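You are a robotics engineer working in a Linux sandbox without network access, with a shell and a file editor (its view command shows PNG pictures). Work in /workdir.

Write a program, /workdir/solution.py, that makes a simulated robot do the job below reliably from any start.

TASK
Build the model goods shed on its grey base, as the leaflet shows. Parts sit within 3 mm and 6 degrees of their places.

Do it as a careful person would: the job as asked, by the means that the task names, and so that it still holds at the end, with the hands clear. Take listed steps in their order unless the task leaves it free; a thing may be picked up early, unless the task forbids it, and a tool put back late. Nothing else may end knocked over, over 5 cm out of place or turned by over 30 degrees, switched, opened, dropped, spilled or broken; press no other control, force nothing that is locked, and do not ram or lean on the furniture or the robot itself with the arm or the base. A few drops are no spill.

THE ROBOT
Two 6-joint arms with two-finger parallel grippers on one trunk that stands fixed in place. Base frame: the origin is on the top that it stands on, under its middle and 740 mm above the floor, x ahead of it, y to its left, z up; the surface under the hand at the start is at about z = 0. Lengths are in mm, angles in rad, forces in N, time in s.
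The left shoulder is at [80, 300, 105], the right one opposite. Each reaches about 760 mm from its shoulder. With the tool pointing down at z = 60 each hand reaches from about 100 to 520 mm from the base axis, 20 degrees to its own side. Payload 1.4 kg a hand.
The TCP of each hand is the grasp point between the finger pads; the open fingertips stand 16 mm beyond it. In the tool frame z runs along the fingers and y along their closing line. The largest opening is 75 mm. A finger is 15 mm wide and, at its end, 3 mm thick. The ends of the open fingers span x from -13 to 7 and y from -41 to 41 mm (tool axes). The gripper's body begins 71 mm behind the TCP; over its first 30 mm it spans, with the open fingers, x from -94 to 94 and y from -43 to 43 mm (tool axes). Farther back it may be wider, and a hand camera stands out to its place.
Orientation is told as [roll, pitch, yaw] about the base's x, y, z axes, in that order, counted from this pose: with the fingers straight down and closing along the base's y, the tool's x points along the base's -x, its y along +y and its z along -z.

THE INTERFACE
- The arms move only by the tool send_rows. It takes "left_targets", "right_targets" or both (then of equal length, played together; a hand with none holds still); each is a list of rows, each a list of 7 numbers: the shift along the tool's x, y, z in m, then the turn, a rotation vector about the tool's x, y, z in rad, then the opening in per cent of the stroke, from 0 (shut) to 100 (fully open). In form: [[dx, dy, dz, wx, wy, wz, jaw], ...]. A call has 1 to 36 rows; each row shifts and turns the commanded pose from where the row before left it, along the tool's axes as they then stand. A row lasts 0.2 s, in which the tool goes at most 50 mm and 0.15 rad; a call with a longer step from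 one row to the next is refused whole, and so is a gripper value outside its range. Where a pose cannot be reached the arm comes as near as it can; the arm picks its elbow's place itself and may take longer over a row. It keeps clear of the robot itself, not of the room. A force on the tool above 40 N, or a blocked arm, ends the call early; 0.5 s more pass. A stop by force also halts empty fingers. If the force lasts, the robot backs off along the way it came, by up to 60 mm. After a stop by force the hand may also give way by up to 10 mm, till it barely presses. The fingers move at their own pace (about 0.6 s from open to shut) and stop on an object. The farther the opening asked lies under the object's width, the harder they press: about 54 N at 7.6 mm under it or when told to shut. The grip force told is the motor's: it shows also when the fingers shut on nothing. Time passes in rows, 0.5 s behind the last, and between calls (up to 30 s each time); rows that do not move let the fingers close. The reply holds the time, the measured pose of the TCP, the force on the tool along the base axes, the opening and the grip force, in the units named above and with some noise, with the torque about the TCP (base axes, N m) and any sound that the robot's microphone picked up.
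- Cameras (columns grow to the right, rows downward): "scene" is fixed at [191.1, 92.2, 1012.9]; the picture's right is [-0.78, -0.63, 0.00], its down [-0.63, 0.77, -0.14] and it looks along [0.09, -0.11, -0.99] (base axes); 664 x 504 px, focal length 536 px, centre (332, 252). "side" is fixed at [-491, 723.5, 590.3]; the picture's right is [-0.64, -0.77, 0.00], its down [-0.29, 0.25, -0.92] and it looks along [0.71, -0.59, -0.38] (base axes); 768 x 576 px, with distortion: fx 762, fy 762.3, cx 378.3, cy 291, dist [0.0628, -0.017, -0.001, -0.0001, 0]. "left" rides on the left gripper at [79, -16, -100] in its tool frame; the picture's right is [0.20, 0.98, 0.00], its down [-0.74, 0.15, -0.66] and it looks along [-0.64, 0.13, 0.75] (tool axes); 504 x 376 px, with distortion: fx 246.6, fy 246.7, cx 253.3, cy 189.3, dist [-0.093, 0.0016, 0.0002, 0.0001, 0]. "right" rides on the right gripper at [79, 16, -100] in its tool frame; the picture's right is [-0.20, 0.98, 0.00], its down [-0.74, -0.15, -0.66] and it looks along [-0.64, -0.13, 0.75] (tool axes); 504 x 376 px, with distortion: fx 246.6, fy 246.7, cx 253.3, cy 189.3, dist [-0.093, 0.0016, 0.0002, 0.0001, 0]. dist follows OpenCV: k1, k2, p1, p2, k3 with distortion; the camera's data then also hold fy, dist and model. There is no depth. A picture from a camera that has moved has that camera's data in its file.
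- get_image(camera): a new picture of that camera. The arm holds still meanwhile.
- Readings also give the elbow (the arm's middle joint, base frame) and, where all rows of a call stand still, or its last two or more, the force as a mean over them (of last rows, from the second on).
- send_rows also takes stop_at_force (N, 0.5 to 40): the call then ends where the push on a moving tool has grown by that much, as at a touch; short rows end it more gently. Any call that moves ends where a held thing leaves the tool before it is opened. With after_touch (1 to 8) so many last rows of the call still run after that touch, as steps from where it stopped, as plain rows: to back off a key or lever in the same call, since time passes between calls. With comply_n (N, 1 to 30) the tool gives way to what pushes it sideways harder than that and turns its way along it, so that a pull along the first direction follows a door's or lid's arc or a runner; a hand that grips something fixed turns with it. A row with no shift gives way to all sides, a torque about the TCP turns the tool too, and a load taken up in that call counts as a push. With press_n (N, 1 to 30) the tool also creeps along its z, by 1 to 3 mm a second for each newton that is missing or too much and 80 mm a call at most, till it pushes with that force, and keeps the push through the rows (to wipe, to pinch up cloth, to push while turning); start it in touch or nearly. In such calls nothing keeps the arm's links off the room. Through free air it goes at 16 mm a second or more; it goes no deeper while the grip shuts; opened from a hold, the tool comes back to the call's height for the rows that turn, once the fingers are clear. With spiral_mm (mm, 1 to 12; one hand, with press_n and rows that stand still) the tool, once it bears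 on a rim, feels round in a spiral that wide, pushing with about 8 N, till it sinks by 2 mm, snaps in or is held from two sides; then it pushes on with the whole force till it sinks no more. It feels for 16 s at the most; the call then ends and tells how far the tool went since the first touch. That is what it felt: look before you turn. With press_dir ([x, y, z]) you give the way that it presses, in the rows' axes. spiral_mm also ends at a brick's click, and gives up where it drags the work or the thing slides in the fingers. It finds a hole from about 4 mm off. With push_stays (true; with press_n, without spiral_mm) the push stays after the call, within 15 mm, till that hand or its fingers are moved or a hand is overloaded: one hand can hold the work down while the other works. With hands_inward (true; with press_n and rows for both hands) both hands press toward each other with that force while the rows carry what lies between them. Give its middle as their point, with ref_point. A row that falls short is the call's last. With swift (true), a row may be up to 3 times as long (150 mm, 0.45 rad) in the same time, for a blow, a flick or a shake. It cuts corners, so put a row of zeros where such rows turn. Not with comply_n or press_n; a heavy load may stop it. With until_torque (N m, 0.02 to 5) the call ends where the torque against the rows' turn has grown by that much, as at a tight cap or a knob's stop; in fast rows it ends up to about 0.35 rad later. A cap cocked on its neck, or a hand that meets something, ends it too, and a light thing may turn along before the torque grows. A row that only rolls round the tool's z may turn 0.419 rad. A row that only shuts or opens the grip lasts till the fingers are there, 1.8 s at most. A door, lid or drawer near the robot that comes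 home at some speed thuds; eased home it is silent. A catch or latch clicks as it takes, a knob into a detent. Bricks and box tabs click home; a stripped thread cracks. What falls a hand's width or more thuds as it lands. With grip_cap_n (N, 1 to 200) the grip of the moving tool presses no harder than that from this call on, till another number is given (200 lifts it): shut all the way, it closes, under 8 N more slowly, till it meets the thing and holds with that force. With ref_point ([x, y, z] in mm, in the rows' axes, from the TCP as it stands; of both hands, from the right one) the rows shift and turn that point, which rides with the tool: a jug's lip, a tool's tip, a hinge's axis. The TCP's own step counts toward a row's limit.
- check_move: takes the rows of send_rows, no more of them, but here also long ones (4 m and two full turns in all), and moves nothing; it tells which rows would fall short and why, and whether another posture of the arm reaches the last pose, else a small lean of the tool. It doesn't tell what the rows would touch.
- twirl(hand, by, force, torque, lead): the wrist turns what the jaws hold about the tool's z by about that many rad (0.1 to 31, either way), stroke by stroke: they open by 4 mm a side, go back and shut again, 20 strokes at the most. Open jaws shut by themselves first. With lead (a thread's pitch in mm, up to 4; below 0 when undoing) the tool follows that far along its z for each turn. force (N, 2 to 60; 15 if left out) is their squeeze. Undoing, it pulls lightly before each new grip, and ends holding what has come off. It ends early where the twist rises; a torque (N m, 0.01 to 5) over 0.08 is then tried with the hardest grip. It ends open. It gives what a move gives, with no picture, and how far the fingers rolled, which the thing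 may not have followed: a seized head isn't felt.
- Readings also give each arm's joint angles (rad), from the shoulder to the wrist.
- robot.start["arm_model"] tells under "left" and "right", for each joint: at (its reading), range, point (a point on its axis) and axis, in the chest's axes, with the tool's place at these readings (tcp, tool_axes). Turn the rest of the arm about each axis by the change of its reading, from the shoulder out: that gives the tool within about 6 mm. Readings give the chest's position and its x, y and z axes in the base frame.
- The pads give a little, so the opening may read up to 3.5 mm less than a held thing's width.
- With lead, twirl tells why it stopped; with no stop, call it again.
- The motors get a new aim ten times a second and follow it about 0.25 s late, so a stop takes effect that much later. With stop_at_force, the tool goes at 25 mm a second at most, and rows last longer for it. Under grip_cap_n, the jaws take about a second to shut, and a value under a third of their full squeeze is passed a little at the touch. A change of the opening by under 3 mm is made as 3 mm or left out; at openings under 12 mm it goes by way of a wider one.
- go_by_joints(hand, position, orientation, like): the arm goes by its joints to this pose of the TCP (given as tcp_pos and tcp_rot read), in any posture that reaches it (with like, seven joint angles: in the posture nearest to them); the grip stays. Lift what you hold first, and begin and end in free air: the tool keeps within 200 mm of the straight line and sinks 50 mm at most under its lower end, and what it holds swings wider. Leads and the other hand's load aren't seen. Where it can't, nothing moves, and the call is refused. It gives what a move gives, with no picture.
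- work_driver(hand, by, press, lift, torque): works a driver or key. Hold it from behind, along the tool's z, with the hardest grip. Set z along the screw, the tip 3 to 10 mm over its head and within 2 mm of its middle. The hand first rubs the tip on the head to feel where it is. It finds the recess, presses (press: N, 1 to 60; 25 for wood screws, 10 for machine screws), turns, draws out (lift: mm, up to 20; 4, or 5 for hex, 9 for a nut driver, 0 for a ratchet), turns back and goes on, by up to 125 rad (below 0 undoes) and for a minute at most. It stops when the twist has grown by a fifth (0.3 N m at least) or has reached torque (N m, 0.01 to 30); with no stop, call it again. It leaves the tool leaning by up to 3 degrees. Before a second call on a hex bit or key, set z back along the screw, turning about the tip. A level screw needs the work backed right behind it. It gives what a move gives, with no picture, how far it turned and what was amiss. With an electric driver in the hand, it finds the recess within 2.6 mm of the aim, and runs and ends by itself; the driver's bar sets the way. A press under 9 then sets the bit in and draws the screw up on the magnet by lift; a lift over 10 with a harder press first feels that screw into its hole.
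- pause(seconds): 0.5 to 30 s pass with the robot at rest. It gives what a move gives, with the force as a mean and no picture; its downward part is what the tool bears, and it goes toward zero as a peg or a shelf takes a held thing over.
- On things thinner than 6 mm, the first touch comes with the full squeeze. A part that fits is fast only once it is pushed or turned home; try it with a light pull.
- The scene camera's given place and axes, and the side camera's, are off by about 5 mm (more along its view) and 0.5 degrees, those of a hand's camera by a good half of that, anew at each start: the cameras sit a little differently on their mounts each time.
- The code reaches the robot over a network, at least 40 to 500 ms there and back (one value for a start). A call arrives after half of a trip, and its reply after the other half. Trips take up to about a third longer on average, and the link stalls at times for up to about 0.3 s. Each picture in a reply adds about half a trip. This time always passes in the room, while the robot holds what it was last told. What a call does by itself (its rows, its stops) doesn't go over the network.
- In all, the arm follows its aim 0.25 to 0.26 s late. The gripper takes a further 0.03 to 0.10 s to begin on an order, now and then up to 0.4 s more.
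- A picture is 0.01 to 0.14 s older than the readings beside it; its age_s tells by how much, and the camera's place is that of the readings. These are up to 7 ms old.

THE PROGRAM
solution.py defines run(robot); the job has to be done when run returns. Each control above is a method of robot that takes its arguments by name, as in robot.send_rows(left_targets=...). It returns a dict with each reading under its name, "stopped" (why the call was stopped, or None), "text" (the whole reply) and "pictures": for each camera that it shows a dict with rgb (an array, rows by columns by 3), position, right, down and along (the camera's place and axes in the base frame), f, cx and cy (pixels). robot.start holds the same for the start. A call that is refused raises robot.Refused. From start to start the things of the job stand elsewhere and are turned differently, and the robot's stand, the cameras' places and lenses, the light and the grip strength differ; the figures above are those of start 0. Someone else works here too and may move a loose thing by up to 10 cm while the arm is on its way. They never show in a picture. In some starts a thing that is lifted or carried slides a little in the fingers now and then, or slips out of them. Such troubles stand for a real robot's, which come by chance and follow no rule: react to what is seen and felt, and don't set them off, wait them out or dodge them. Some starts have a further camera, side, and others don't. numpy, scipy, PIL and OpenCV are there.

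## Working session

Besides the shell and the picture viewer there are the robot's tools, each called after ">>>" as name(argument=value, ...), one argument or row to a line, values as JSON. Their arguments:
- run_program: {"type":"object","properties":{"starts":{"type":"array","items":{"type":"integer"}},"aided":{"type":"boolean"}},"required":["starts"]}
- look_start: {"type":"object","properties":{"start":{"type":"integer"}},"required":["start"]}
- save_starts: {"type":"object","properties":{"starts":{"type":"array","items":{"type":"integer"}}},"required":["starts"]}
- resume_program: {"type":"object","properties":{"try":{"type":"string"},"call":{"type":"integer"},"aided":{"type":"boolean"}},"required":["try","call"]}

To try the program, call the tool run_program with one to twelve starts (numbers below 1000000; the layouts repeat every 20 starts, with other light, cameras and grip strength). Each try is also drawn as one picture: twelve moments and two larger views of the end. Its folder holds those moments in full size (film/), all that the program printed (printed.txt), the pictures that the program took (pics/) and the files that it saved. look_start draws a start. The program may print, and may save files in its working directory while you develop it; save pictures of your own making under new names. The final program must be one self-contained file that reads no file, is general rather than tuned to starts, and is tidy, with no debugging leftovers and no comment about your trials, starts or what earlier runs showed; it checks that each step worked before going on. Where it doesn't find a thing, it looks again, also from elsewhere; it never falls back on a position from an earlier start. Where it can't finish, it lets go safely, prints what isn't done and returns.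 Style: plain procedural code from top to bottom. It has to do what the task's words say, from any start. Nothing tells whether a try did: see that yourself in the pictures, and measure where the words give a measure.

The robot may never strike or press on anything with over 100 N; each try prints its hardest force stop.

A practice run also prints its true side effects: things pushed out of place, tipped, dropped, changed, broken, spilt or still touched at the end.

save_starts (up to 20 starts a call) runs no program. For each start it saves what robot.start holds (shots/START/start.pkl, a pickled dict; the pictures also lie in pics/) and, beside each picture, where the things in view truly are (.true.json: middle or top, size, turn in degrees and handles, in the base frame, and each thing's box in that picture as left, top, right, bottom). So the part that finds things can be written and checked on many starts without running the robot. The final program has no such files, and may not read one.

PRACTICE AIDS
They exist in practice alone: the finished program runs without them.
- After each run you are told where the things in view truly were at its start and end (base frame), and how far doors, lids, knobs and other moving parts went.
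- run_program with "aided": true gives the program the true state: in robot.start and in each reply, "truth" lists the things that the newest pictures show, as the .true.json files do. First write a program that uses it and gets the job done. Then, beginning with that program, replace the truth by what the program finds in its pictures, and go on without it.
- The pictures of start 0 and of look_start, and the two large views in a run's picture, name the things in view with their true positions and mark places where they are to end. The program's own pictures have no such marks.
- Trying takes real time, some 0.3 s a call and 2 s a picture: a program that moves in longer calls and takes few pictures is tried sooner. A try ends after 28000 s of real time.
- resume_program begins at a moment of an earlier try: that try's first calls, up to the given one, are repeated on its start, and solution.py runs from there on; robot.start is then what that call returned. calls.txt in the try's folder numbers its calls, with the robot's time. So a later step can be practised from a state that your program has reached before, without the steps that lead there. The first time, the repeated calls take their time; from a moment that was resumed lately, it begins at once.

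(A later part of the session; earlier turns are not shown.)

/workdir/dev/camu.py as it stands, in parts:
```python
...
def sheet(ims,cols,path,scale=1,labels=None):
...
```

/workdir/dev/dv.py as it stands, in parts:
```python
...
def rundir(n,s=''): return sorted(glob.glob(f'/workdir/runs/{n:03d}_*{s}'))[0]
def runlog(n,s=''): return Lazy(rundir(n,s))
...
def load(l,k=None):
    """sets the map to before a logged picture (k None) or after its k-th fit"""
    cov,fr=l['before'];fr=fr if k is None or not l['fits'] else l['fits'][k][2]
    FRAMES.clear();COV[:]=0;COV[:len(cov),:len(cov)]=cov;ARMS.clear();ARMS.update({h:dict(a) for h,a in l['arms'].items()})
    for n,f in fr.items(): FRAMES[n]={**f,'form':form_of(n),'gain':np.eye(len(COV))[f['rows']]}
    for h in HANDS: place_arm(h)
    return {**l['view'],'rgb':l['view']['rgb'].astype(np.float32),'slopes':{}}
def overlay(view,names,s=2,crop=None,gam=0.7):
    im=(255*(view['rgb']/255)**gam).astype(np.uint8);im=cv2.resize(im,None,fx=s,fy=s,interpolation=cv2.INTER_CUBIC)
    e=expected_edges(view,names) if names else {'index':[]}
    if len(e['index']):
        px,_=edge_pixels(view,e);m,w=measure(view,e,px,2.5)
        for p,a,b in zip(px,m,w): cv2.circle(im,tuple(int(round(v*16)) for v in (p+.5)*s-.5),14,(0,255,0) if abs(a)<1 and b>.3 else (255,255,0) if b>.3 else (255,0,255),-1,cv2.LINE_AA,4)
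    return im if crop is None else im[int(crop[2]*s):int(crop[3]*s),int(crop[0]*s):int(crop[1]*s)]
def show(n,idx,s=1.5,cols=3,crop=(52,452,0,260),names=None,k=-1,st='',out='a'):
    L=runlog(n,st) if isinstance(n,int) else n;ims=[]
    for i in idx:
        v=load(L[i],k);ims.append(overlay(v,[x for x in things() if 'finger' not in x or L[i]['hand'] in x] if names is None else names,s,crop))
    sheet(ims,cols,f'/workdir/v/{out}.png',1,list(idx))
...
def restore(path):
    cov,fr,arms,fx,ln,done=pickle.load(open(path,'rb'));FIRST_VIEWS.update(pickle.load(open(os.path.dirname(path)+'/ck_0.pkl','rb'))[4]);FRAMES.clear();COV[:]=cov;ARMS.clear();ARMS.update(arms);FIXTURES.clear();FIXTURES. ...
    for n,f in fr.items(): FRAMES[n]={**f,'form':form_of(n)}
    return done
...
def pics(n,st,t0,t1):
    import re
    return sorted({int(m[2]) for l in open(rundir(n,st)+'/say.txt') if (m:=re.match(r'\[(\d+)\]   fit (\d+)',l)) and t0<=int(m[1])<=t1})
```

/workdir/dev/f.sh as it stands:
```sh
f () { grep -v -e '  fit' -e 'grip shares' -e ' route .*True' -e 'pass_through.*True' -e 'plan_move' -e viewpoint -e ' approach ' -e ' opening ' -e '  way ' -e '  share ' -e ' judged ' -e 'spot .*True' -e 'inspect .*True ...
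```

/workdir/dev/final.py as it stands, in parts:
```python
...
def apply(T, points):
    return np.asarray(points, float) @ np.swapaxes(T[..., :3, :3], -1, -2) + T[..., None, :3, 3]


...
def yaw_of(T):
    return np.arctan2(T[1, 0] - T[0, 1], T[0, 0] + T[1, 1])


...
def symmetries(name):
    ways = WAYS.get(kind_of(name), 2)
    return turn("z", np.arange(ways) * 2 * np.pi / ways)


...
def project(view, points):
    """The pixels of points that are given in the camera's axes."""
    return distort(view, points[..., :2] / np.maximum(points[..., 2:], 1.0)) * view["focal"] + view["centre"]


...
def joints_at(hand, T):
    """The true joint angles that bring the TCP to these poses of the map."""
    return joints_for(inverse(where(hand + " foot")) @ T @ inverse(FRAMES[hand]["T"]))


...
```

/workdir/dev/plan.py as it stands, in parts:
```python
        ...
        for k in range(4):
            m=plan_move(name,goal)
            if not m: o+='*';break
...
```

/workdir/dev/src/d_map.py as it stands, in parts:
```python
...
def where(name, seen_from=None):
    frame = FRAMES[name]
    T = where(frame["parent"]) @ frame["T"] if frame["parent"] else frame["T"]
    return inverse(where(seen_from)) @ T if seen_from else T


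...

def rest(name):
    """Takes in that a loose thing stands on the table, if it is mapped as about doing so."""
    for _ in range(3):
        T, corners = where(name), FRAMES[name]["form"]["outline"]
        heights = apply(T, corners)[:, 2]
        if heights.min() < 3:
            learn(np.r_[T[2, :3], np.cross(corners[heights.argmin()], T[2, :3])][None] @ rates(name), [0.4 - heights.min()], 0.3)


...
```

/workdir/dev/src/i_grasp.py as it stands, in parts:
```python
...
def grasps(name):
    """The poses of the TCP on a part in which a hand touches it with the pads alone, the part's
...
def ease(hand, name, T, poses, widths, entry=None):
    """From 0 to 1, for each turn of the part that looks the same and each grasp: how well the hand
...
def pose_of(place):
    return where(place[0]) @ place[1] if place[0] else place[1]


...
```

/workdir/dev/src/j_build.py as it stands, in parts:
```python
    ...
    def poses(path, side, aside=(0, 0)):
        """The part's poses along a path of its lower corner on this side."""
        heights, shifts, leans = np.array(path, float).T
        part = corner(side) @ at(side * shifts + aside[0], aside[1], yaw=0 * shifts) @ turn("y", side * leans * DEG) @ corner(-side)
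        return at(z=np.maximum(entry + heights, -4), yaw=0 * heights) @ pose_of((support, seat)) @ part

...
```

```bash
cd /workdir/dev; . ./f.sh; grep -n NOTE ../runs/040_start20004/say.txt | cut -c1-120; grep -n NOTE ../runs/040_start20003/say.txt | cut -c1-120
```

```text
1:[0] NOTE will drop ['roof', 'post 2', 'beam']
220:[269] NOTE DROP TEST post 2 13
221:[272] NOTE dropped post 2 [396.21 -84.91  82.91] test
1:[0] NOTE will drop ['window 1', 'window 2', 'vent']
369:[367]   NOTE slid [ 0.76 -0.05 -0.05  0.77  0.65  0.5 ] [-0.36  0.02  0.98 -0.02  3.06 -0.03]
670:[581]   NOTE slid [0.42 0.65 0.65 0.64 0.61 0.4 ] [ 1.08  0.04  3.48 -0.04 -4.07  0.18]
750:[640] NOTE stood gable 2 left 81
1018:[801] NOTE aside gable 2
1190:[913] NOTE aside gable 2
1363:[1016] NOTE aside gable 2
1542:[1117] NOTE aside gable 2
1545:[1125] NOTE stood gable 2 right 177
1576:[1148]   NOTE slid [0.37 0.76 0.78 0.78 0.76 0.75] [0.53 0.02 5.77 0.01 1.36 0.01]
1640:[1194]   NOTE slid [ 0.75  0.77 -0.05 -0.05  0.44  0.41] [-0.41 -0.04 -1.    0.08 -1.32  0.03]
1700:[1238] NOTE DROP TEST window 1 9
1701:[1242] NOTE dropped window 1 [336.43  64.49 138.8 ] test
1776:[1315] NOTE dropped window 1 [403.29  -8.    41.14] stopped in row 7 (right hand): the held thing left the tool; th
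1947:[1468]   NOTE slid [0.34 0.24 0.3  0.34 0.41 0.49] [-10.61   0.01   9.49  -0.01   5.22  -0.02]
1965:[1478] NOTE stood window 1 left 226
2178:[1695] NOTE stood window 1 left 261
2316:[1823]   NOTE slid [0.53 0.64 0.75 0.75 0.76 0.35] [ 0.9  -0.08  2.77  0.03  7.77 -0.22]
2365:[1863]   NOTE slid [0.54 0.39 0.57 0.57 0.57 0.15] [ 0.04  0.01  2.79 -0.05  6.81 -0.04]
2489:[1970] NOTE stood window 1 right 301
2636:[2118]   NOTE slid [0.55 0.58 0.59 0.59 0.59 0.59] [-0.77  0.02  3.18 -0.05  7.13  0.04]
3030:[2424] NOTE stood window 1 right 384
```

```bash
cd /workdir/dev; sed -i 's/^def rest(name)/def touch_down(name)/; s/^        rest(name)$/        touch_down(name)/' src/*.py; (OMP_NUM_THREADS=1 python plan.py 8 10 > /tmp/plan.txt 2>&1 &) ; . ./f.sh; f ../runs/040_start20004 268 520 150 | grep -v -e 'seated?' -e lowered | head -48
```

```text
[268] take right post 2 -> True 12.8s
[269] carry post 2 [32. 30.] -1.2 4
[269] NOTE DROP TEST post 2 13
[272] NOTE dropped post 2 [396.21 -84.91 82.91] test
[275] seen False [ 38.85 -98.84 77.98 -0.6 -0.39 5.18] 78.1 [1.41 1.48 1.24] grip [-0.64 -0. 0.42 -0. 0.13 0. ]
[275] insert right post 2 base -> False 7.0s
[292] found post 2 [(0.37, ([ 367., -178., 8.]), ([-0.94, -0.12, 0.32])), (0.35, ([ 298., -193., 20.]), ([ 0.96, 0.21, -0.16])), (0.25, ([ 348., -164.
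[301] found post 2 [(1.14, ([ 294., -194., 15.]), ([ 0.98, 0.2 , -0.09])), (1.08, ([ 364., -173., 23.]), ([-0.94, -0.31, -0.17])), (0.74, ([ 360., -17
[319] found post 2 [(1.15, ([ 370., -175., 10.]), ([-0.96, -0.29, 0.01])), (1.13, ([ 298., -195., 10.]), ([0.96, 0.26, 0.02])), (0.43, ([ 361., -183.,
[321] locate post 2 -> True 45.7s
[321] DRAG post 2 0.0 0.02 None
[323] STEP post 2 right 0.01 tilt -1 lean 1 [ 0. 12. 45.] 16 0.62 None [ 134.97 -444.24 8. ] 90
[331] spot post 2 -> False 0.3s
[331] take right post 2 -> False 8.1s
[335] locate post 2 -> True 4.1s
[335] DRAG post 2 0.0 0.02 None
[338] STEP post 2 right 0.0 tilt -1 lean 1 [ 0. 12. 45.] 16 0.62 None [182.59 40.02 8. ] 90
[358] take right post 2 -> False 20.7s
[363] spot post 2 -> False 0.1s
[369] locate post 2 -> True 10.3s
[372] STEP post 2 left 0.02 tilt 7 lean 0 [ 0. 11.82 59.08] 16 0.62 None [135.39 10.76 8. ] 90
[388] spot post 2 -> False 0.1s
[388] take left post 2 -> False 15.2s
[400] locate post 2 -> True 12.5s
[402] STEP post 2 left 0.01 tilt 13 lean 0 [ 0. 11.82 42.92] 16 0.62 None [219.22 189.14 8. ] 90
[417] spot post 2 -> False 0.1s
[417] take left post 2 -> False 14.6s
[430] spot post 2 -> False 0.1s
[441] locate post 2 -> True 24.6s
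[441] DRAG post 2 0.0 0.02 None
[444] STEP post 2 right 0.0 tilt 20 lean 1 [ 0. 11.28 40.9 ] 16 0.65 None [ 170.6 -392.91 8. ] 90
[459] spot post 2 -> False 0.1s
[459] take right post 2 -> False 14.6s
[464] locate post 2 -> True 4.8s
[464] DRAG post 2 0.0 0.03 ('right', ([115.91, 31.06, 0. ]))
[473] pressed [-2.59 0.84 11.81 0.01 -0.44 -0.11]
[479] dragged [-10.67 -1.8 11.87 0.58 -1.73 -0.03]
[484] locate post 2 -> True 4.2s
[484] DRAG post 2 0.0 0.02 None
[484] STEP post 2 left 0.0 tilt 14 lean 0 [ 0. 0. 57.] 16 1.0 base [-78. 40. 5.] 0
[485] DRAG post 2 0.0 0.02 None
[485] STEP post 2 left 0.0 tilt 14 lean 0 [ 0. 0. 57.] 16 1.0 base [-78. 40. 5.] 0
[485] DRAG post 2 0.0 0.02 None
[485] STEP post 2 left 0.0 tilt 14 lean 0 [ 0. 0. 57.] 16 1.0 base [-78. 40. 5.] 0
[485] DRAG post 2 0.0 0.02 None
[485] STEP post 2 left 0.0 tilt 14 lean 0 [ 0. 0. 57.] 16 1.0 base [-78. 40. 5.] 0
[485] DRAG post 2 0.0 0.02 None
[485] STEP post 2 left 0.0 tilt 14 lean 0 [ 0. 0. 57.] 16 1.0 base [-78. 40. 5.] 0
```

```bash
cd /workdir/dev; cat > t80.py <<'E'
from dv import *
L=runlog(40,'20004');ids=pics(40,'20004',319,446);print(ids)
ids=ids[:12]
ims=[]
for i in ids:
    if L[i]['hand']=='scene': continue
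    v=load(L[i],-1 if L[i]['fits'] else None)
    FRAMES['post 2']['absent']=False
    p=project(v,apply(where('post 2',v['camera']),[(0,0,37)]))[0].astype(int).clip(80,v['size']-80)
    ims.append(overlay(v,['post 2'],2.2,(p[0]-80,p[0]+80,p[1]-80,p[1]+80)));print(i,where('post 2')[:3,3],where('post 2')[2,:3],[{k:(int(c),round(float(s),2)) for k,(c,s) in f[1].items() if k=='post 2'} for f in L[i]['fits']][-2:])
sheet(ims,4,'/workdir/v/a.png',1)
E
OMP_NUM_THREADS=1 python t80.py
```

```text
[21, 22, 23, 24, 25, 26, 27, 28, 29, 30, 31, 32, 33, 34, 35, 36, 37, 38]
21 [396.24 -81.13  82.37] [ 0.11 -0.15  0.98] [{'post 2': (94, 0.09)}, {'post 2': (101, 0.12)}]
22 [396.25 -81.13  82.3 ] [ 0.11 -0.15  0.98] [{'post 2': (6, 0.33)}, {'post 2': (5, 0.2)}]
23 [ 296.19 -196.48    7.25] [-0.3   0.95  0.01] [{'post 2': (122, 0.46)}, {'post 2': (93, 0.43)}]
24 [ 296.18 -196.04    6.52] [-0.25  0.97 -0.03] [{'post 2': (93, 0.49)}, {'post 2': (95, 0.52)}]
25 [ 295.94 -197.07    6.97] [-0.26  0.96  0.05] [{'post 2': (98, 0.56)}, {'post 2': (101, 0.55)}]
26 [ 295.93 -197.06    6.9 ] [-0.26  0.96  0.05] [{'post 2': (96, 0.62)}]
27 [ 295.97 -197.09    7.05] [-0.27  0.96  0.05] [{'post 2': (141, 0.39)}]
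28 [ 296.01 -197.09    7.14] [-0.27  0.96  0.05] [{'post 2': (142, 0.42)}]
29 [ 295.93 -197.07    7.22] [-0.28  0.96  0.05] [{'post 2': (164, 0.38)}]
30 [ 295.89 -197.07    7.23] [-0.28  0.96  0.05] [{'post 2': (144, 0.38)}]
31 [ 295.85 -197.04    7.24] [-0.28  0.96  0.05] [{'post 2': (147, 0.37)}]
32 [ 295.77 -196.61    7.35] [-0.28  0.96  0.06] [{'post 2': (91, 0.51)}, {'post 2': (165, 0.29)}]
```

View /workdir/v/a.png

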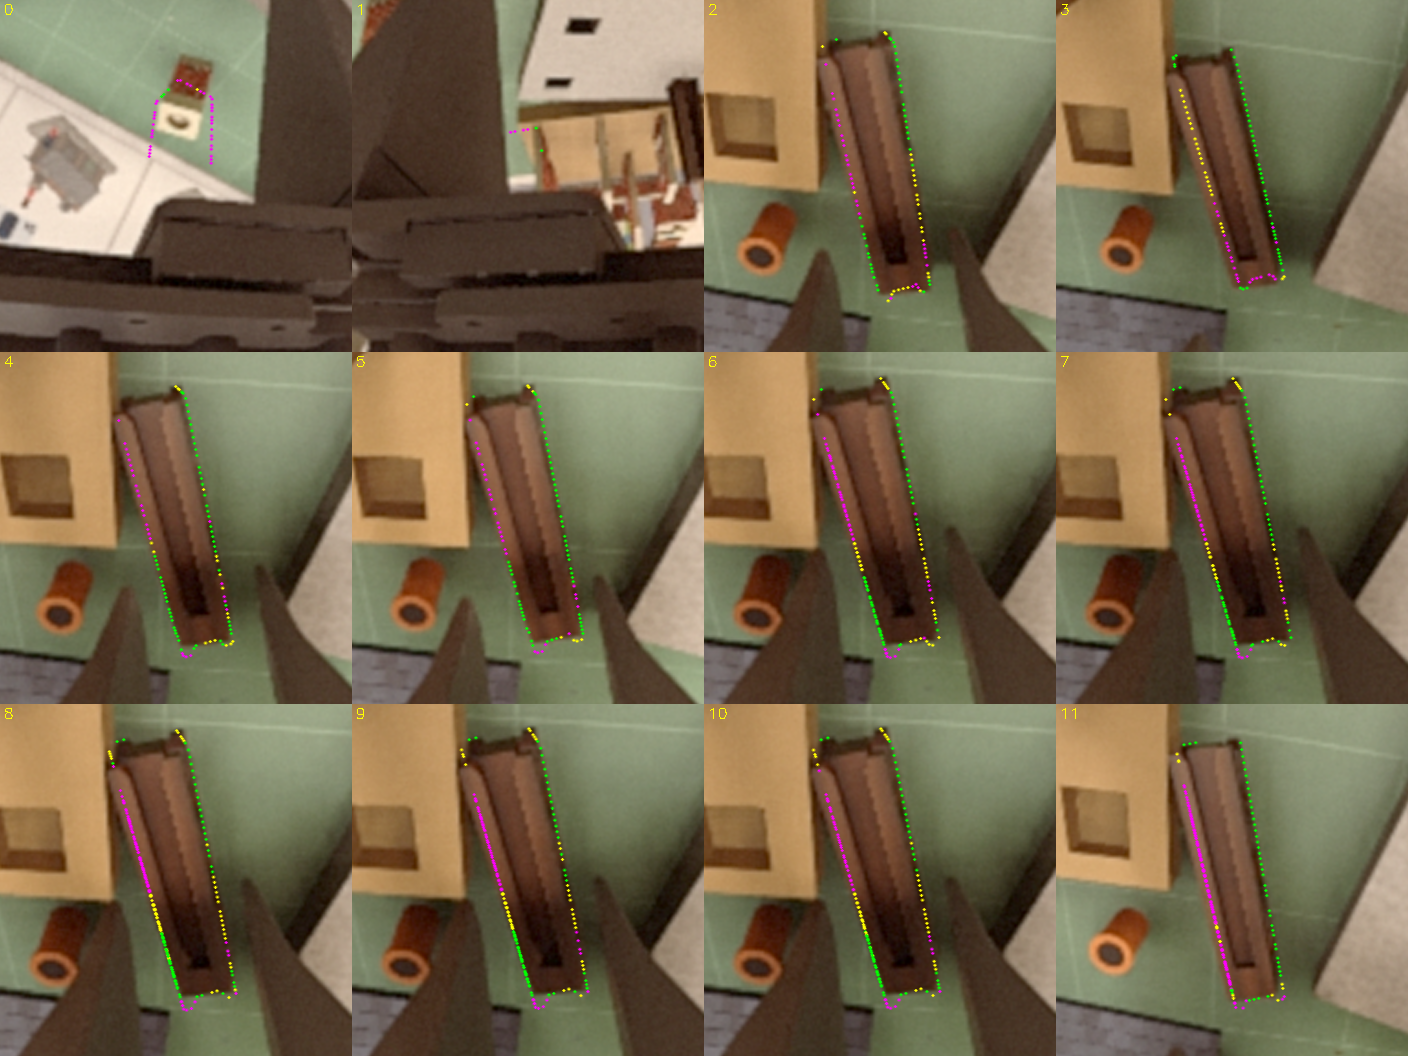

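```bash
cd /workdir/runs; cat /tmp/plan.txt; for d in 0*; do [ -f $d/say.txt ] && grep -H "NOTE dropped" $d/say.txt | grep -v "test$" | head -2 | sed 's/say.txt//; s/stopped in row.*//' | cut -c1-100; done; for d in 0*; do [ -f $d/calls.txt ] && grep -c "left the tool" $d/calls.txt | sed "s/^/$d /" | grep -v " 0$"; done | tr '\n' ';'
```

```text
 8 r0:9 r1:9 r0:9 r0:9 r0:9 r0:9 l-1:7 l1:9 l-3:3 l2:6 r2:6 l1:6 l2:6 l1:4 r1:7 l3:6 * r-1:3 r2:4 3
10 r0:9 r0:9 r0:9 r0:9 r-1:4 r-1:3 l2:8 l1:9 r4:4 l2:6 r1:6 r1:6 r1:6 l2:4 r1:2>r1:7 r1:8 r1:6 r-1:3 r2:4 4
   post post post post post post part gabl gabl plai wind door wind beam roof chim vent barr pot 
025_start1005/:[572] NOTE dropped window 1 [313.48 -88.9  108.14]
025_start1009/:[1132] NOTE dropped roof [ 434.07 -283.6    42.41]
025_start1012/:[768] NOTE dropped roof [ 129.34 -563.79  106.76]
026_start1026/:[813] NOTE dropped beam [586.69 193.88  76.66] 
028_start2006/:[1462] NOTE dropped window 2 [405.45 216.7   59.16] 
028_start2009/:[1249] NOTE dropped roof [ 427.13 -295.88  100.47] 
031_start2013/:[1272] NOTE dropped roof [ 424.84 -201.74   54.43] 
032_start2019/:[1175] NOTE dropped roof [ 416.51 -275.36   92.02] 
039_start3008/:[330] NOTE dropped gable 2 [496.24 -24.48  33.25] 
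040_start20003/:[1315] NOTE dropped window 1 [403.29  -8.    41.14] 
```

```bash
cd /workdir/dev; sed -i 's/^            m=plan_move(name,goal)/            FIXTURES["unknown"]=beside_the_mat(where(name,"mat")[1,3]);m=plan_move(name,goal)/' plan.py; OMP_NUM_THREADS=1 python plan.py 8 | head -1; . ./f.sh; f ../runs/040_start20003 560 1240 150 | grep -v -e 'seated?' -e lowered -e carry | cut -c1-130 | awk '/seen/{n++; if(n%5!=1) next} {print}' | head -60
```

```text
 8 r0:9 r1:9 r0:9 r0:9 r0:9 r0:9 l-1:7 l1:9 l-3:3 l2:6 r2:6 l1:6 l2:6 l1:4 r1:7 l3:6 l-2:4 r-1:3 r2:4 4
[560] CHECKPOINT 7 clock 575.7
[561] STEP gable 1 left 0.98 tilt 10 lean 0 [ 0. 0. 54.] 5.5 1.0 base [-78. 0. 18.] 0
[570] grip [-0.19 0.01 1.23 -0. -0.21 0. ] [0.65 0.15 0.58 0.3 0.25 0.4 ]
[573] take left gable 1 -> True 12.6s
[581] NOTE slid [0.42 0.65 0.65 0.64 0.61 0.4 ] [ 1.08 0.04 3.48 -0.04 -4.07 0.18]
[581] seen True [ 4.5 1.09 91.18 0.34 -9.92 -0.27] 97.3 [0.34 0.23 0.57] grip [ 0.68 0.06 4.97 -0.02 -4.13 0.2 ]
[599] TAPS gable 1 1
[599] insert left gable 1 base -> True 25.9s
[605] build_step gable 1 -> True 44.9s
[606] CHECKPOINT 8 clock 627.4
[610] STEP gable 2 left 0.21 tilt 20 lean 0 [ 0. 0. 66.] 5.5 1.0 None [ 348.17 -129.46 0. ] 0
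[619] grip [-0.98 -0.01 1.24 0. -0.14 -0. ] [0.81 0.15 0.67 0.3 0.26 0.4 ]
[622] take left gable 2 -> True 12.4s
[633] seen True [ 3.12 -0.08 8.75 -0.2 -0.55 -0.22] 9.1 [2.07 2.08 0.43] grip [-1.46 0.06 1.07 0.16 -0.33 0.17]
[637] TAPS gable 2 1
[637] insert left gable 2 -> True 15.3s
[640] NOTE stood gable 2 left 81
[640] rise cut 54 5 7 6.9
[642] spot gable 2 -> False 0.1s
[647] spot gable 2 -> False 0.2s
[657] spot gable 2 -> False 0.1s
[657] inspect gable 2 -> False 15.0s
[671] found gable 2 [(0.4, ([ 333., -132., 44.]), ([-0.46, -0.75, -0.47])), (0.39, ([ 303., -183., 7.]), ([0.38, 0.8 , 0.46])), (0
[678] found gable 2 [(1.38, ([ 346., -129., 7.]), ([-0.74, -0.68, -0.02])), (1.23, ([ 290., -189., 4.]), ([0.62, 0.77, 0.13])), (0
[686] found gable 2 [(1.44, ([ 342., -122., 5.]), ([-0.56, -0.83, -0.01])), (1.41, ([ 303., -201., 4.]), ([ 0.35, 0.94, -0. ])), (
[687] locate gable 2 -> True 45.0s
[693] STEP gable 2 right 0.0 tilt 39 lean 0 [ -0. -13.79 46.57] 70.8 0.27 None [ 266.65 -378.4 0. ] 0
[706] grip [ 0.37 -0. -0.27 0. -0.04 0. ] [0.54 0.15 0.59 0.3 0.25 0.4 ]
[709] take right gable 2 -> True 15.9s
[726] seen True [ 0.28 0.68 11.64 -0.35 0.18 0.01] 11.8 [2.57 1.66 0.66] grip [-0.24 0.03 -0.29 0.01 -0.21 0.11]
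[748] seen True [-0.16 0.03 5.05 0.1 -0.25 -0.05] 5.2 [2.56 1.65 0.63] grip [-0.27 0.03 -0.27 -0.05 -0.22 0.07]
[769] seen True [-0.31 -0.49 13.57 -0.15 0.58 0.01] 13.9 [2.56 1.65 0.66] grip [-0.28 0.03 -0.21 -0.1 -0.21 0.04]
[790] seen True [-1.46 0.15 4.44 -0.11 0.18 -0.1 ] 4.6 [2.56 1.65 0.63] grip [-0.29 0.04 -0.24 -0.13 -0.24 0.03]
[800] insert right gable 2 -> False 91.4s
[801] NOTE aside gable 2
[820] seen True [ 5.84 1.43 7.97 0.53 -2.09 0.09] 9.3 [1.64 1.54 0.35] grip [-0.22 0.04 -0.43 -0.07 -0.22 0.07]
[846] seen True [ 0.72 -1.07 12.03 -0.11 0.28 -0.17] 12.2 [1.64 1.54 0.37] grip [-0.19 0.06 -0.5 -0.07 -0.22 0.08]
[872] seen True [ 1.17 0.66 5.3 0.09 0.08 -0.02] 5.3 [1.62 1.53 0.34] grip [-0.2 0.06 -0.55 -0.04 -0.26 0.07]
[896] seen True [ 0.93 0.14 13.32 -0.01 0.7 -0.13] 13.8 [1.6 1.53 0.37] grip [-0.19 0.06 -0.49 -0.04 -0.22 0.07]
[911] insert right gable 2 -> False 110.5s
[913] NOTE aside gable 2
[927] seen True [ 0.29 -2.3 10.24 -0.95 0.3 -0.12] 10.5 [2.59 1.52 1.21] grip [-0.2 0.06 -0.48 -0.03 -0.23 0.07]
[949] seen True [-0.33 0.49 4.89 -0.14 0.12 0.13] 5.0 [2.66 1.53 1.79] grip [-0.26 0.06 -0.41 -0.06 -0.27 0.05]
[972] seen True [-0.5 -1.93 12.03 -0.44 0.12 -0.12] 12.1 [2.65 1.53 2.04] grip [-0.28 0.06 -0.34 -0.12 -0.24 0.04]
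[994] seen True [-0.81 0.53 4.91 0.11 -0.23 0.17] 5.1 [2.68 1.53 1.94] grip [-0.29 0.07 -0.35 -0.12 -0.27 0.04]
[1015] insert right gable 2 -> False 102.0s
[1016] NOTE aside gable 2
[1026] seen True [-1.06 -2.91 34.82 -0.9 0.62 -0.38] 35.3 [1.6 1.51 0.38] grip [-0.22 0.07 -0.49 -0.1 -0.22 0.05]
[1046] seen True [ 0.46 -0.15 3.64 -0.46 0.85 -0.43] 4.2 [1.58 1.5 0.35] grip [-0.26 0.07 -0.54 -0.08 -0.31 0.08]
[1068] seen True [ 0.25 0.54 13.05 -0.07 -0.01 -0.04] 13.1 [1.57 1.49 0.37] grip [-0.23 0.06 -0.55 -0.04 -0.26 0.08]
[1088] seen True [ 0.67 0.13 5.55 0.48 0.76 -0.68] 6.0 [1.55 1.49 0.35] grip [-0.24 0.06 -0.55 -0.05 -0.28 0.08]
[1110] seen True [ 0.48 -1.13 13.44 -0.1 -0.13 -0.07] 13.5 [1.53 1.48 0.37] grip [-0.27 0.05 -0.47 -0.06 -0.28 0.08]
[1116] insert right gable 2 -> False 100.8s
[1117] NOTE aside gable 2
[1119] pass_through right -> False 1.9s
[1119] insert right gable 2 wall rack -> False 1.9s
[1125] NOTE stood gable 2 right 177
[1128] STEP gable 2 right 0.94 tilt -1 lean 0 [-8. 0. 54.] 5.5 0.97 base [58. 0. 18.] 0
[1139] grip [-1.19 -0.01 -0.45 0. -0.32 0. ] [0.37 0.15 0.51 0.3 0.35 0.4 ]
[1142] take right gable 2 -> True 14.5s
```

```bash
cd /workdir/dev; (OMP_NUM_THREADS=1 python plan.py > /tmp/plan.txt 2>&1 &); . ./f.sh; f ../runs/040_start20003 630 642 170; OMP_NUM_THREADS=1 python -c "
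from dv import *
show(40,[79,80,81,82,177,226,261,301,384],1.1,3,(52,452,0,300),st='20003',k=None,names=[])"
```

```text
[633] seen True [ 3.12 -0.08 8.75 -0.2 -0.55 -0.22] 9.1 [2.07 2.08 0.43] grip [-1.46 0.06 1.07 0.16 -0.33 0.17]
[636] lowered, by readings [ 0.55 0.11 -0.24 0.02 -0.01 0.16] -0.2 [0. 0.] 0 missed [0.26 0.45]
[637] seen True [ 0.5 0.34 -0.13 -0.02 0.02 0.23] -0.1 [2.08 2.09 0.43] grip [-1.44 0.06 0.97 0.16 -0.37 0.16]
[637] TAPS gable 2 1
[637] insert left gable 2 -> True 15.3s
[640] NOTE stood gable 2 left 81
[640] rise cut 54 5 7 6.9
[642] spot gable 2 -> False 0.1s
```

View /workdir/v/a.png

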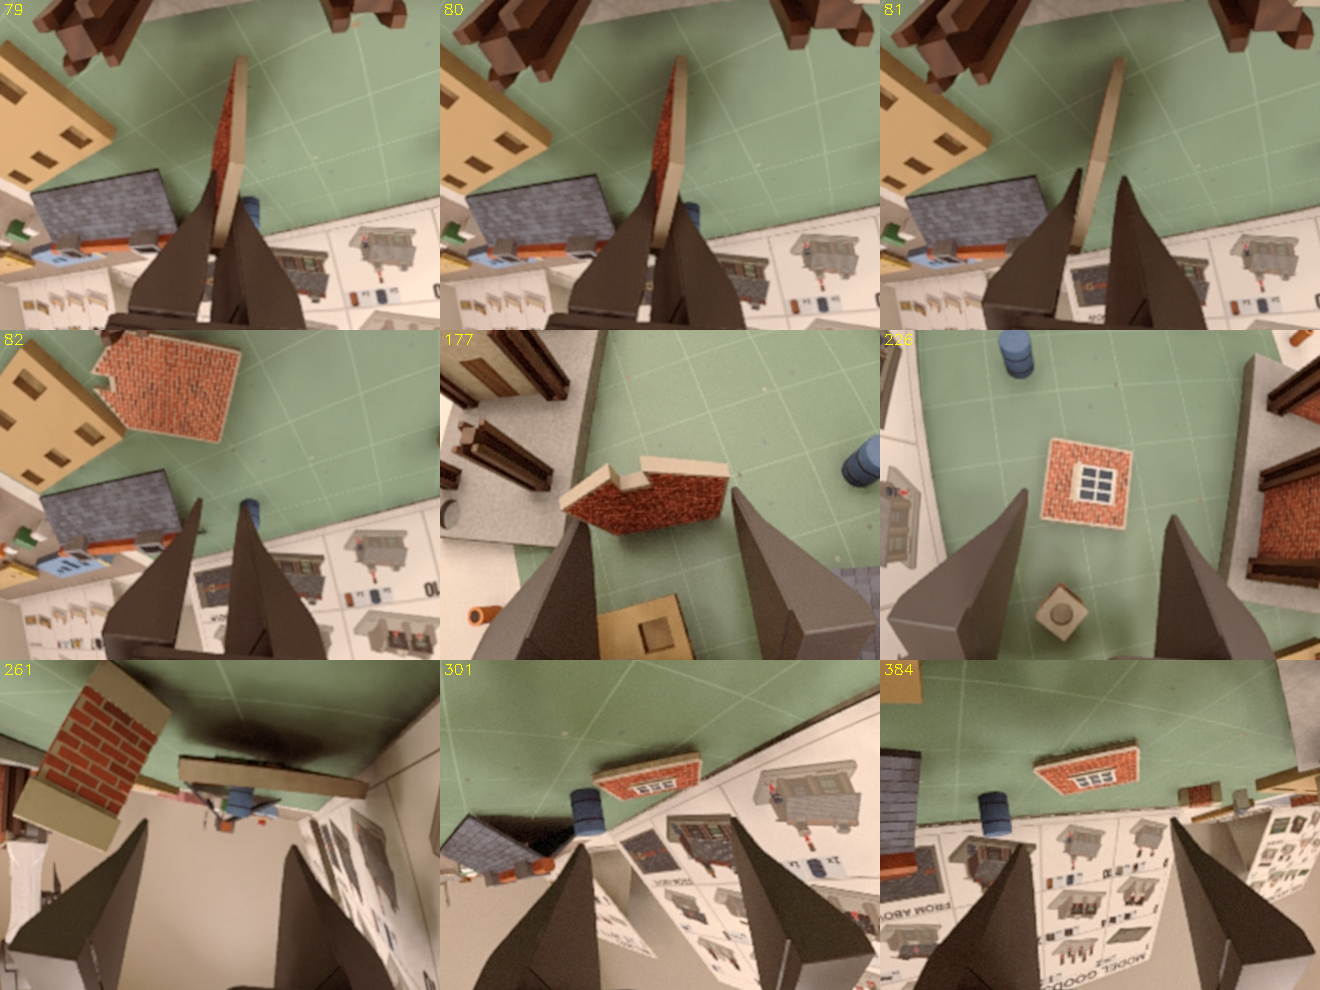

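```bash
sleep 45; cat /tmp/plan.txt
```

```text
 0 r0:9 r0:9 r0:9 r0:9 r2:8 r0:9 l-2:4 r4:4 l2:8 l3:4 r2:6 r2:2 l3:4 l2:4 r-2:4 l5:1 r2:5 l-2:2 r2:3 3
 1 r0:9 r0:9 r0:9 r0:9 r0:9 r1:9 l1:9 l1:9 l2:8 l1:6 l1:6 r1:6 l2:5 l1:4 r1:6 l3:6 r1:6 r0:2 l2:4 3
 2 r1:9 r0:9 r0:9 r0:9 r0:9 r0:9 l2:8 r4:4 l2:8 r2:4 r1:6 r1:6 r2:6 l-2:3 r1:7 r2:6 l3:4 l0:4 l3:3 3
 3 r0:9 r0:9 r0:9 r0:9 r0:9 r0:9 l1:9 l1:9 l2:8 l2:6 l2:6 l1:6 l1:6 l1:4 r1:7 l2:7 l1:6 r5:1 l2:4 3
 4 r0:9 r1:9 r0:9 r0:9 r0:9 r0:9 l1:8 l1:9 l2:4 l2:5 r2:6 l1:6 l2:6 l2:4 r1:7 r1:8 r2:5 r-1:3 r2:4 4
 5 r0:9 r0:9 r0:9 r0:9 r0:9 r0:9 l1:9 l2:8 l1:9 l1:1>r3:3 r2:6 l2:5 l2:5 l3:3 r1:7 r1:8 r2:5 r5:2 r2:4 9
 6 r0:9 r1:9 r0:9 r0:9 r0:9 r0:9 l1:3 l1:9 r5:2 l2:6 l3:4 l3:2 r3:3 l4:0 r1:7 r2:7 r4:3 r5:2 r2:4 3
 7 r0:9 r1:9 r0:9 r0:9 r0:9 r0:9 l1:9 l1:9 l2:8 l1:6 l1:6 l1:6 l1:6 l1:5 r1:7 r1:8 l2:5 l0:4 r2:4 4
 8 r0:9 r1:9 r0:9 r0:9 r0:9 r0:9 l-1:7 l1:9 l-3:3 l2:6 r2:6 l1:6 l2:6 l1:4 r1:7 l3:6 l-2:4 r-1:3 r2:4 3
 9 r0:9 r0:9 r0:9 r0:9 r0:9 r0:9 l2:7 l1:9 r5:2 l2:6 r2:5 l1:6 l3:4 l1:4 r1:7 l3:6 r2:5 r-3:2 r2:4 3
10 r0:9 r0:9 r0:9 r0:9 r-1:4 r-1:3 l2:8 l1:9 r4:4 l2:6 r1:6 r1:6 r1:6 l2:4 r1:2>r1:7 r1:8 r1:6 r-1:3 r2:4 4
11 r0:9 r0:9 r0:9 r0:9 r0:9 r0:9 r4:4 r4:4 l1:9 l2:6 l1:6 r1:6 l1:6 l1:4 r1:6 l2:7 r1:6 r-1:3 l2:4 3
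12 r0:9 r0:9 r1:9 r0:9 r0:9 r0:9 r1:9 r1:9 r1:9 r1:6 r1:6 r1:6 r1:6 r1:4 r1:6 r1:8 r1:6 r-1:3 r2:4 2
13 r0:9 r1:9 r0:9 r0:9 r0:9 r0:9 l1:9 l1:9 l2:8 l1:6 l2:6 l1:6 l1:6 l1:5 r1:7 r1:8 l4:2 l0:4 l2:4 4
14 r0:9 r1:9 r0:9 r0:9 r0:9 r0:9 l2:8 l1:9 l2:4 l3:4 r1:6 l1:6 l2:6 l2:4 r1:7 r1:8 l2:5 r-1:3 r2:4 3
15 r1:9 r3:6 r0:9 r1:9 r0:9 r1:9 l2:8 l1:9 l3:4 l3:4 r3:4 l1:6 l2:6 l2:4 r1:5 r2:7 l2:5 r-1:3 l3:3 3
16 r0:9 r0:9 r0:9 l1:9 r1:9 r2:8 l1:9 l1:9 l2:8 l1:6 l1:6 l1:6 l2:6 l1:5 l4:3 l2:7 r2:5 r0:1 l2:4 3
17 r0:9 r1:9 r0:9 r0:9 r0:9 r0:9 l2:8 l1:9 l-2:4 l2:6 r2:6 l1:6 l2:6 l1:4 r1:7 r1:7 l2:5 r-2:2 r2:4 3
18 r0:9 r0:9 r0:9 r0:9 r1:9 r0:9 l-2:5 r4:4 l1:9 l2:5 l2:6 r1:6 l2:5 r1:4 r1:6 r2:7 r1:6 l-3:3 l2:4 3
19 r0:9 r1:9 r0:9 r0:9 r0:9 r0:9 l2:8 l1:9 r5:2 l2:6 r2:6 l1:6 l2:6 l1:4 r1:7 r2:7 r2:5 r-1:3 l3:3 3
   post post post post post post part gabl gabl plai wind door wind beam roof chim vent barr pot 
```

```bash
cd /workdir/dev; cat > t81.py <<'E'
from dv import *
restore(rundir(40,'20003')+'/ck_8.pkl')
name='gable 2';poses,widths,firm=grasps(name)
print({n:where(n)[:3,3].round() for n in ('mat','base','roof','beam','leaflet','gable 2','chimney','vent')},yaw_of(where('base'))/DEG)
for h in HANDS:
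    a=ease(h,name,where(name),poses,widths).max(0);b=ease(h,name,pose_of(STEPS[name]),poses,widths,61.5).max(0)
    k=(a*b*firm).argmax();print(h,FRAMES[h+' zero']['errors'],a.max().round(2),b.max().round(2),(a*b*firm).max().round(2))
    for k in np.argsort(-a*firm)[:40:4]: print('  ',poses[k][:3,3],round(np.arcsin(-poses[k][2,0])/DEG),widths[k],a[k].round(2),b[k].round(2), joints_at(h,pose_of(STEPS[name])@symmetries(name)@poses[k]).round(2).tolist() if h=='left' else '')
E
OMP_NUM_THREADS=1 python t81.py | cut -c1-200
```

```text
{'mat': array([382., -53.,   0.]), 'base': array([246., -46.,  -0.]), 'roof': array([ 410., -309.,   -0.]), 'beam': array([564., 229.,  -0.]), 'leaflet': array([ 533., -119.,    0.]), 'gable 2': array
left [-0.   -0.    0.01  0.01  0.01 -0.06] 0.99 0.0 0.0
   [ 0.  0. 66.] 10 5.5 0.99 0.0 [[-1.15, 0.64, 1.13, 1.26, 0.11, 0.77], [-1.2, 0.62, 1.16, 1.49, -0.14, -2.33]]
   [ 0.  0. 42.] 0 5.5 0.99 0.0 [[-1.11, 0.79, 0.99, 1.37, -0.02, 0.73], [-1.25, 0.5, 1.45, 1.19, -0.01, -2.27]]
   [ 8.  0. 66.] 10 5.5 0.99 0.0 [[-1.14, 0.66, 1.08, 1.27, 0.1, 0.75], [-1.21, 0.59, 1.2, 1.47, -0.14, -2.32]]
   [ 8.  0. 66.] 0 5.5 0.99 0.0 [[-1.09, 0.84, 0.8, 1.51, -0.02, 0.72], [-1.27, 0.47, 1.4, 1.27, -0.01, -2.25]]
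   [-8.  0. 42.] 0 5.5 0.99 0.0 [[-1.12, 0.76, 1.04, 1.35, -0.02, 0.74], [-1.24, 0.52, 1.42, 1.2, -0.01, -2.28]]
   [ 0.  0. 42.] -10 5.5 0.93 0.0 [[-1.07, 1.0, 0.65, 1.63, -0.13, 0.68], [-1.31, 0.41, 1.62, 1.0, 0.13, -2.21]]
   [ 8.  0. 42.] -10 5.5 0.93 0.0 [[-1.06, 1.07, 0.52, 1.7, -0.12, 0.67], [-1.33, 0.39, 1.65, 1.0, 0.13, -2.2]]
   [ 8.  0. 66.] -10 5.5 0.93 0.0 [[-1.06, nan, nan, nan, -0.12, 0.67], [-1.33, 0.38, 1.57, 1.09, 0.13, -2.2]]
   [ 0.  0. 66.] -20 5.5 0.83 0.0 [[-1.03, nan, nan, nan, -0.23, 0.62], [-1.37, 0.32, 1.71, 0.91, 0.28, -2.18]]
   [ 8.  0. 42.] -20 5.5 0.83 0.0 [[-1.03, nan, nan, nan, -0.22, 0.61], [-1.39, 0.33, 1.8, 0.82, 0.28, -2.16]]
right [-0.01 -0.    0.   -0.03  0.03  0.02] 0.3 0.99 0.0
   [-8.  0. 66.] 60 5.5 0.3 0.0 
   [ 0.  0. 66.] 60 5.5 0.01 0.0 
   [ 0.    9.   70.59] -30 70.8 0.0 0.0 
   [ 0.   16.91 61.16] -70 70.8 0.0 0.0 
   [ -0.   -13.79  66.57] 50 70.8 0.0 0.0 
   [-0.   -3.13 72.73] 10 70.8 0.0 0.01 
   [ -0.   -13.79  43.43] 50 70.8 0.0 0.0 
   [ -0. -18.  55.] 90 70.8 0.0 0.0 
   [ 0.    7.5  42.01] -30 70.8 0.0 0.0 
   [-0.   -3.13 37.27] 10 70.8 0.0 0.0 
```

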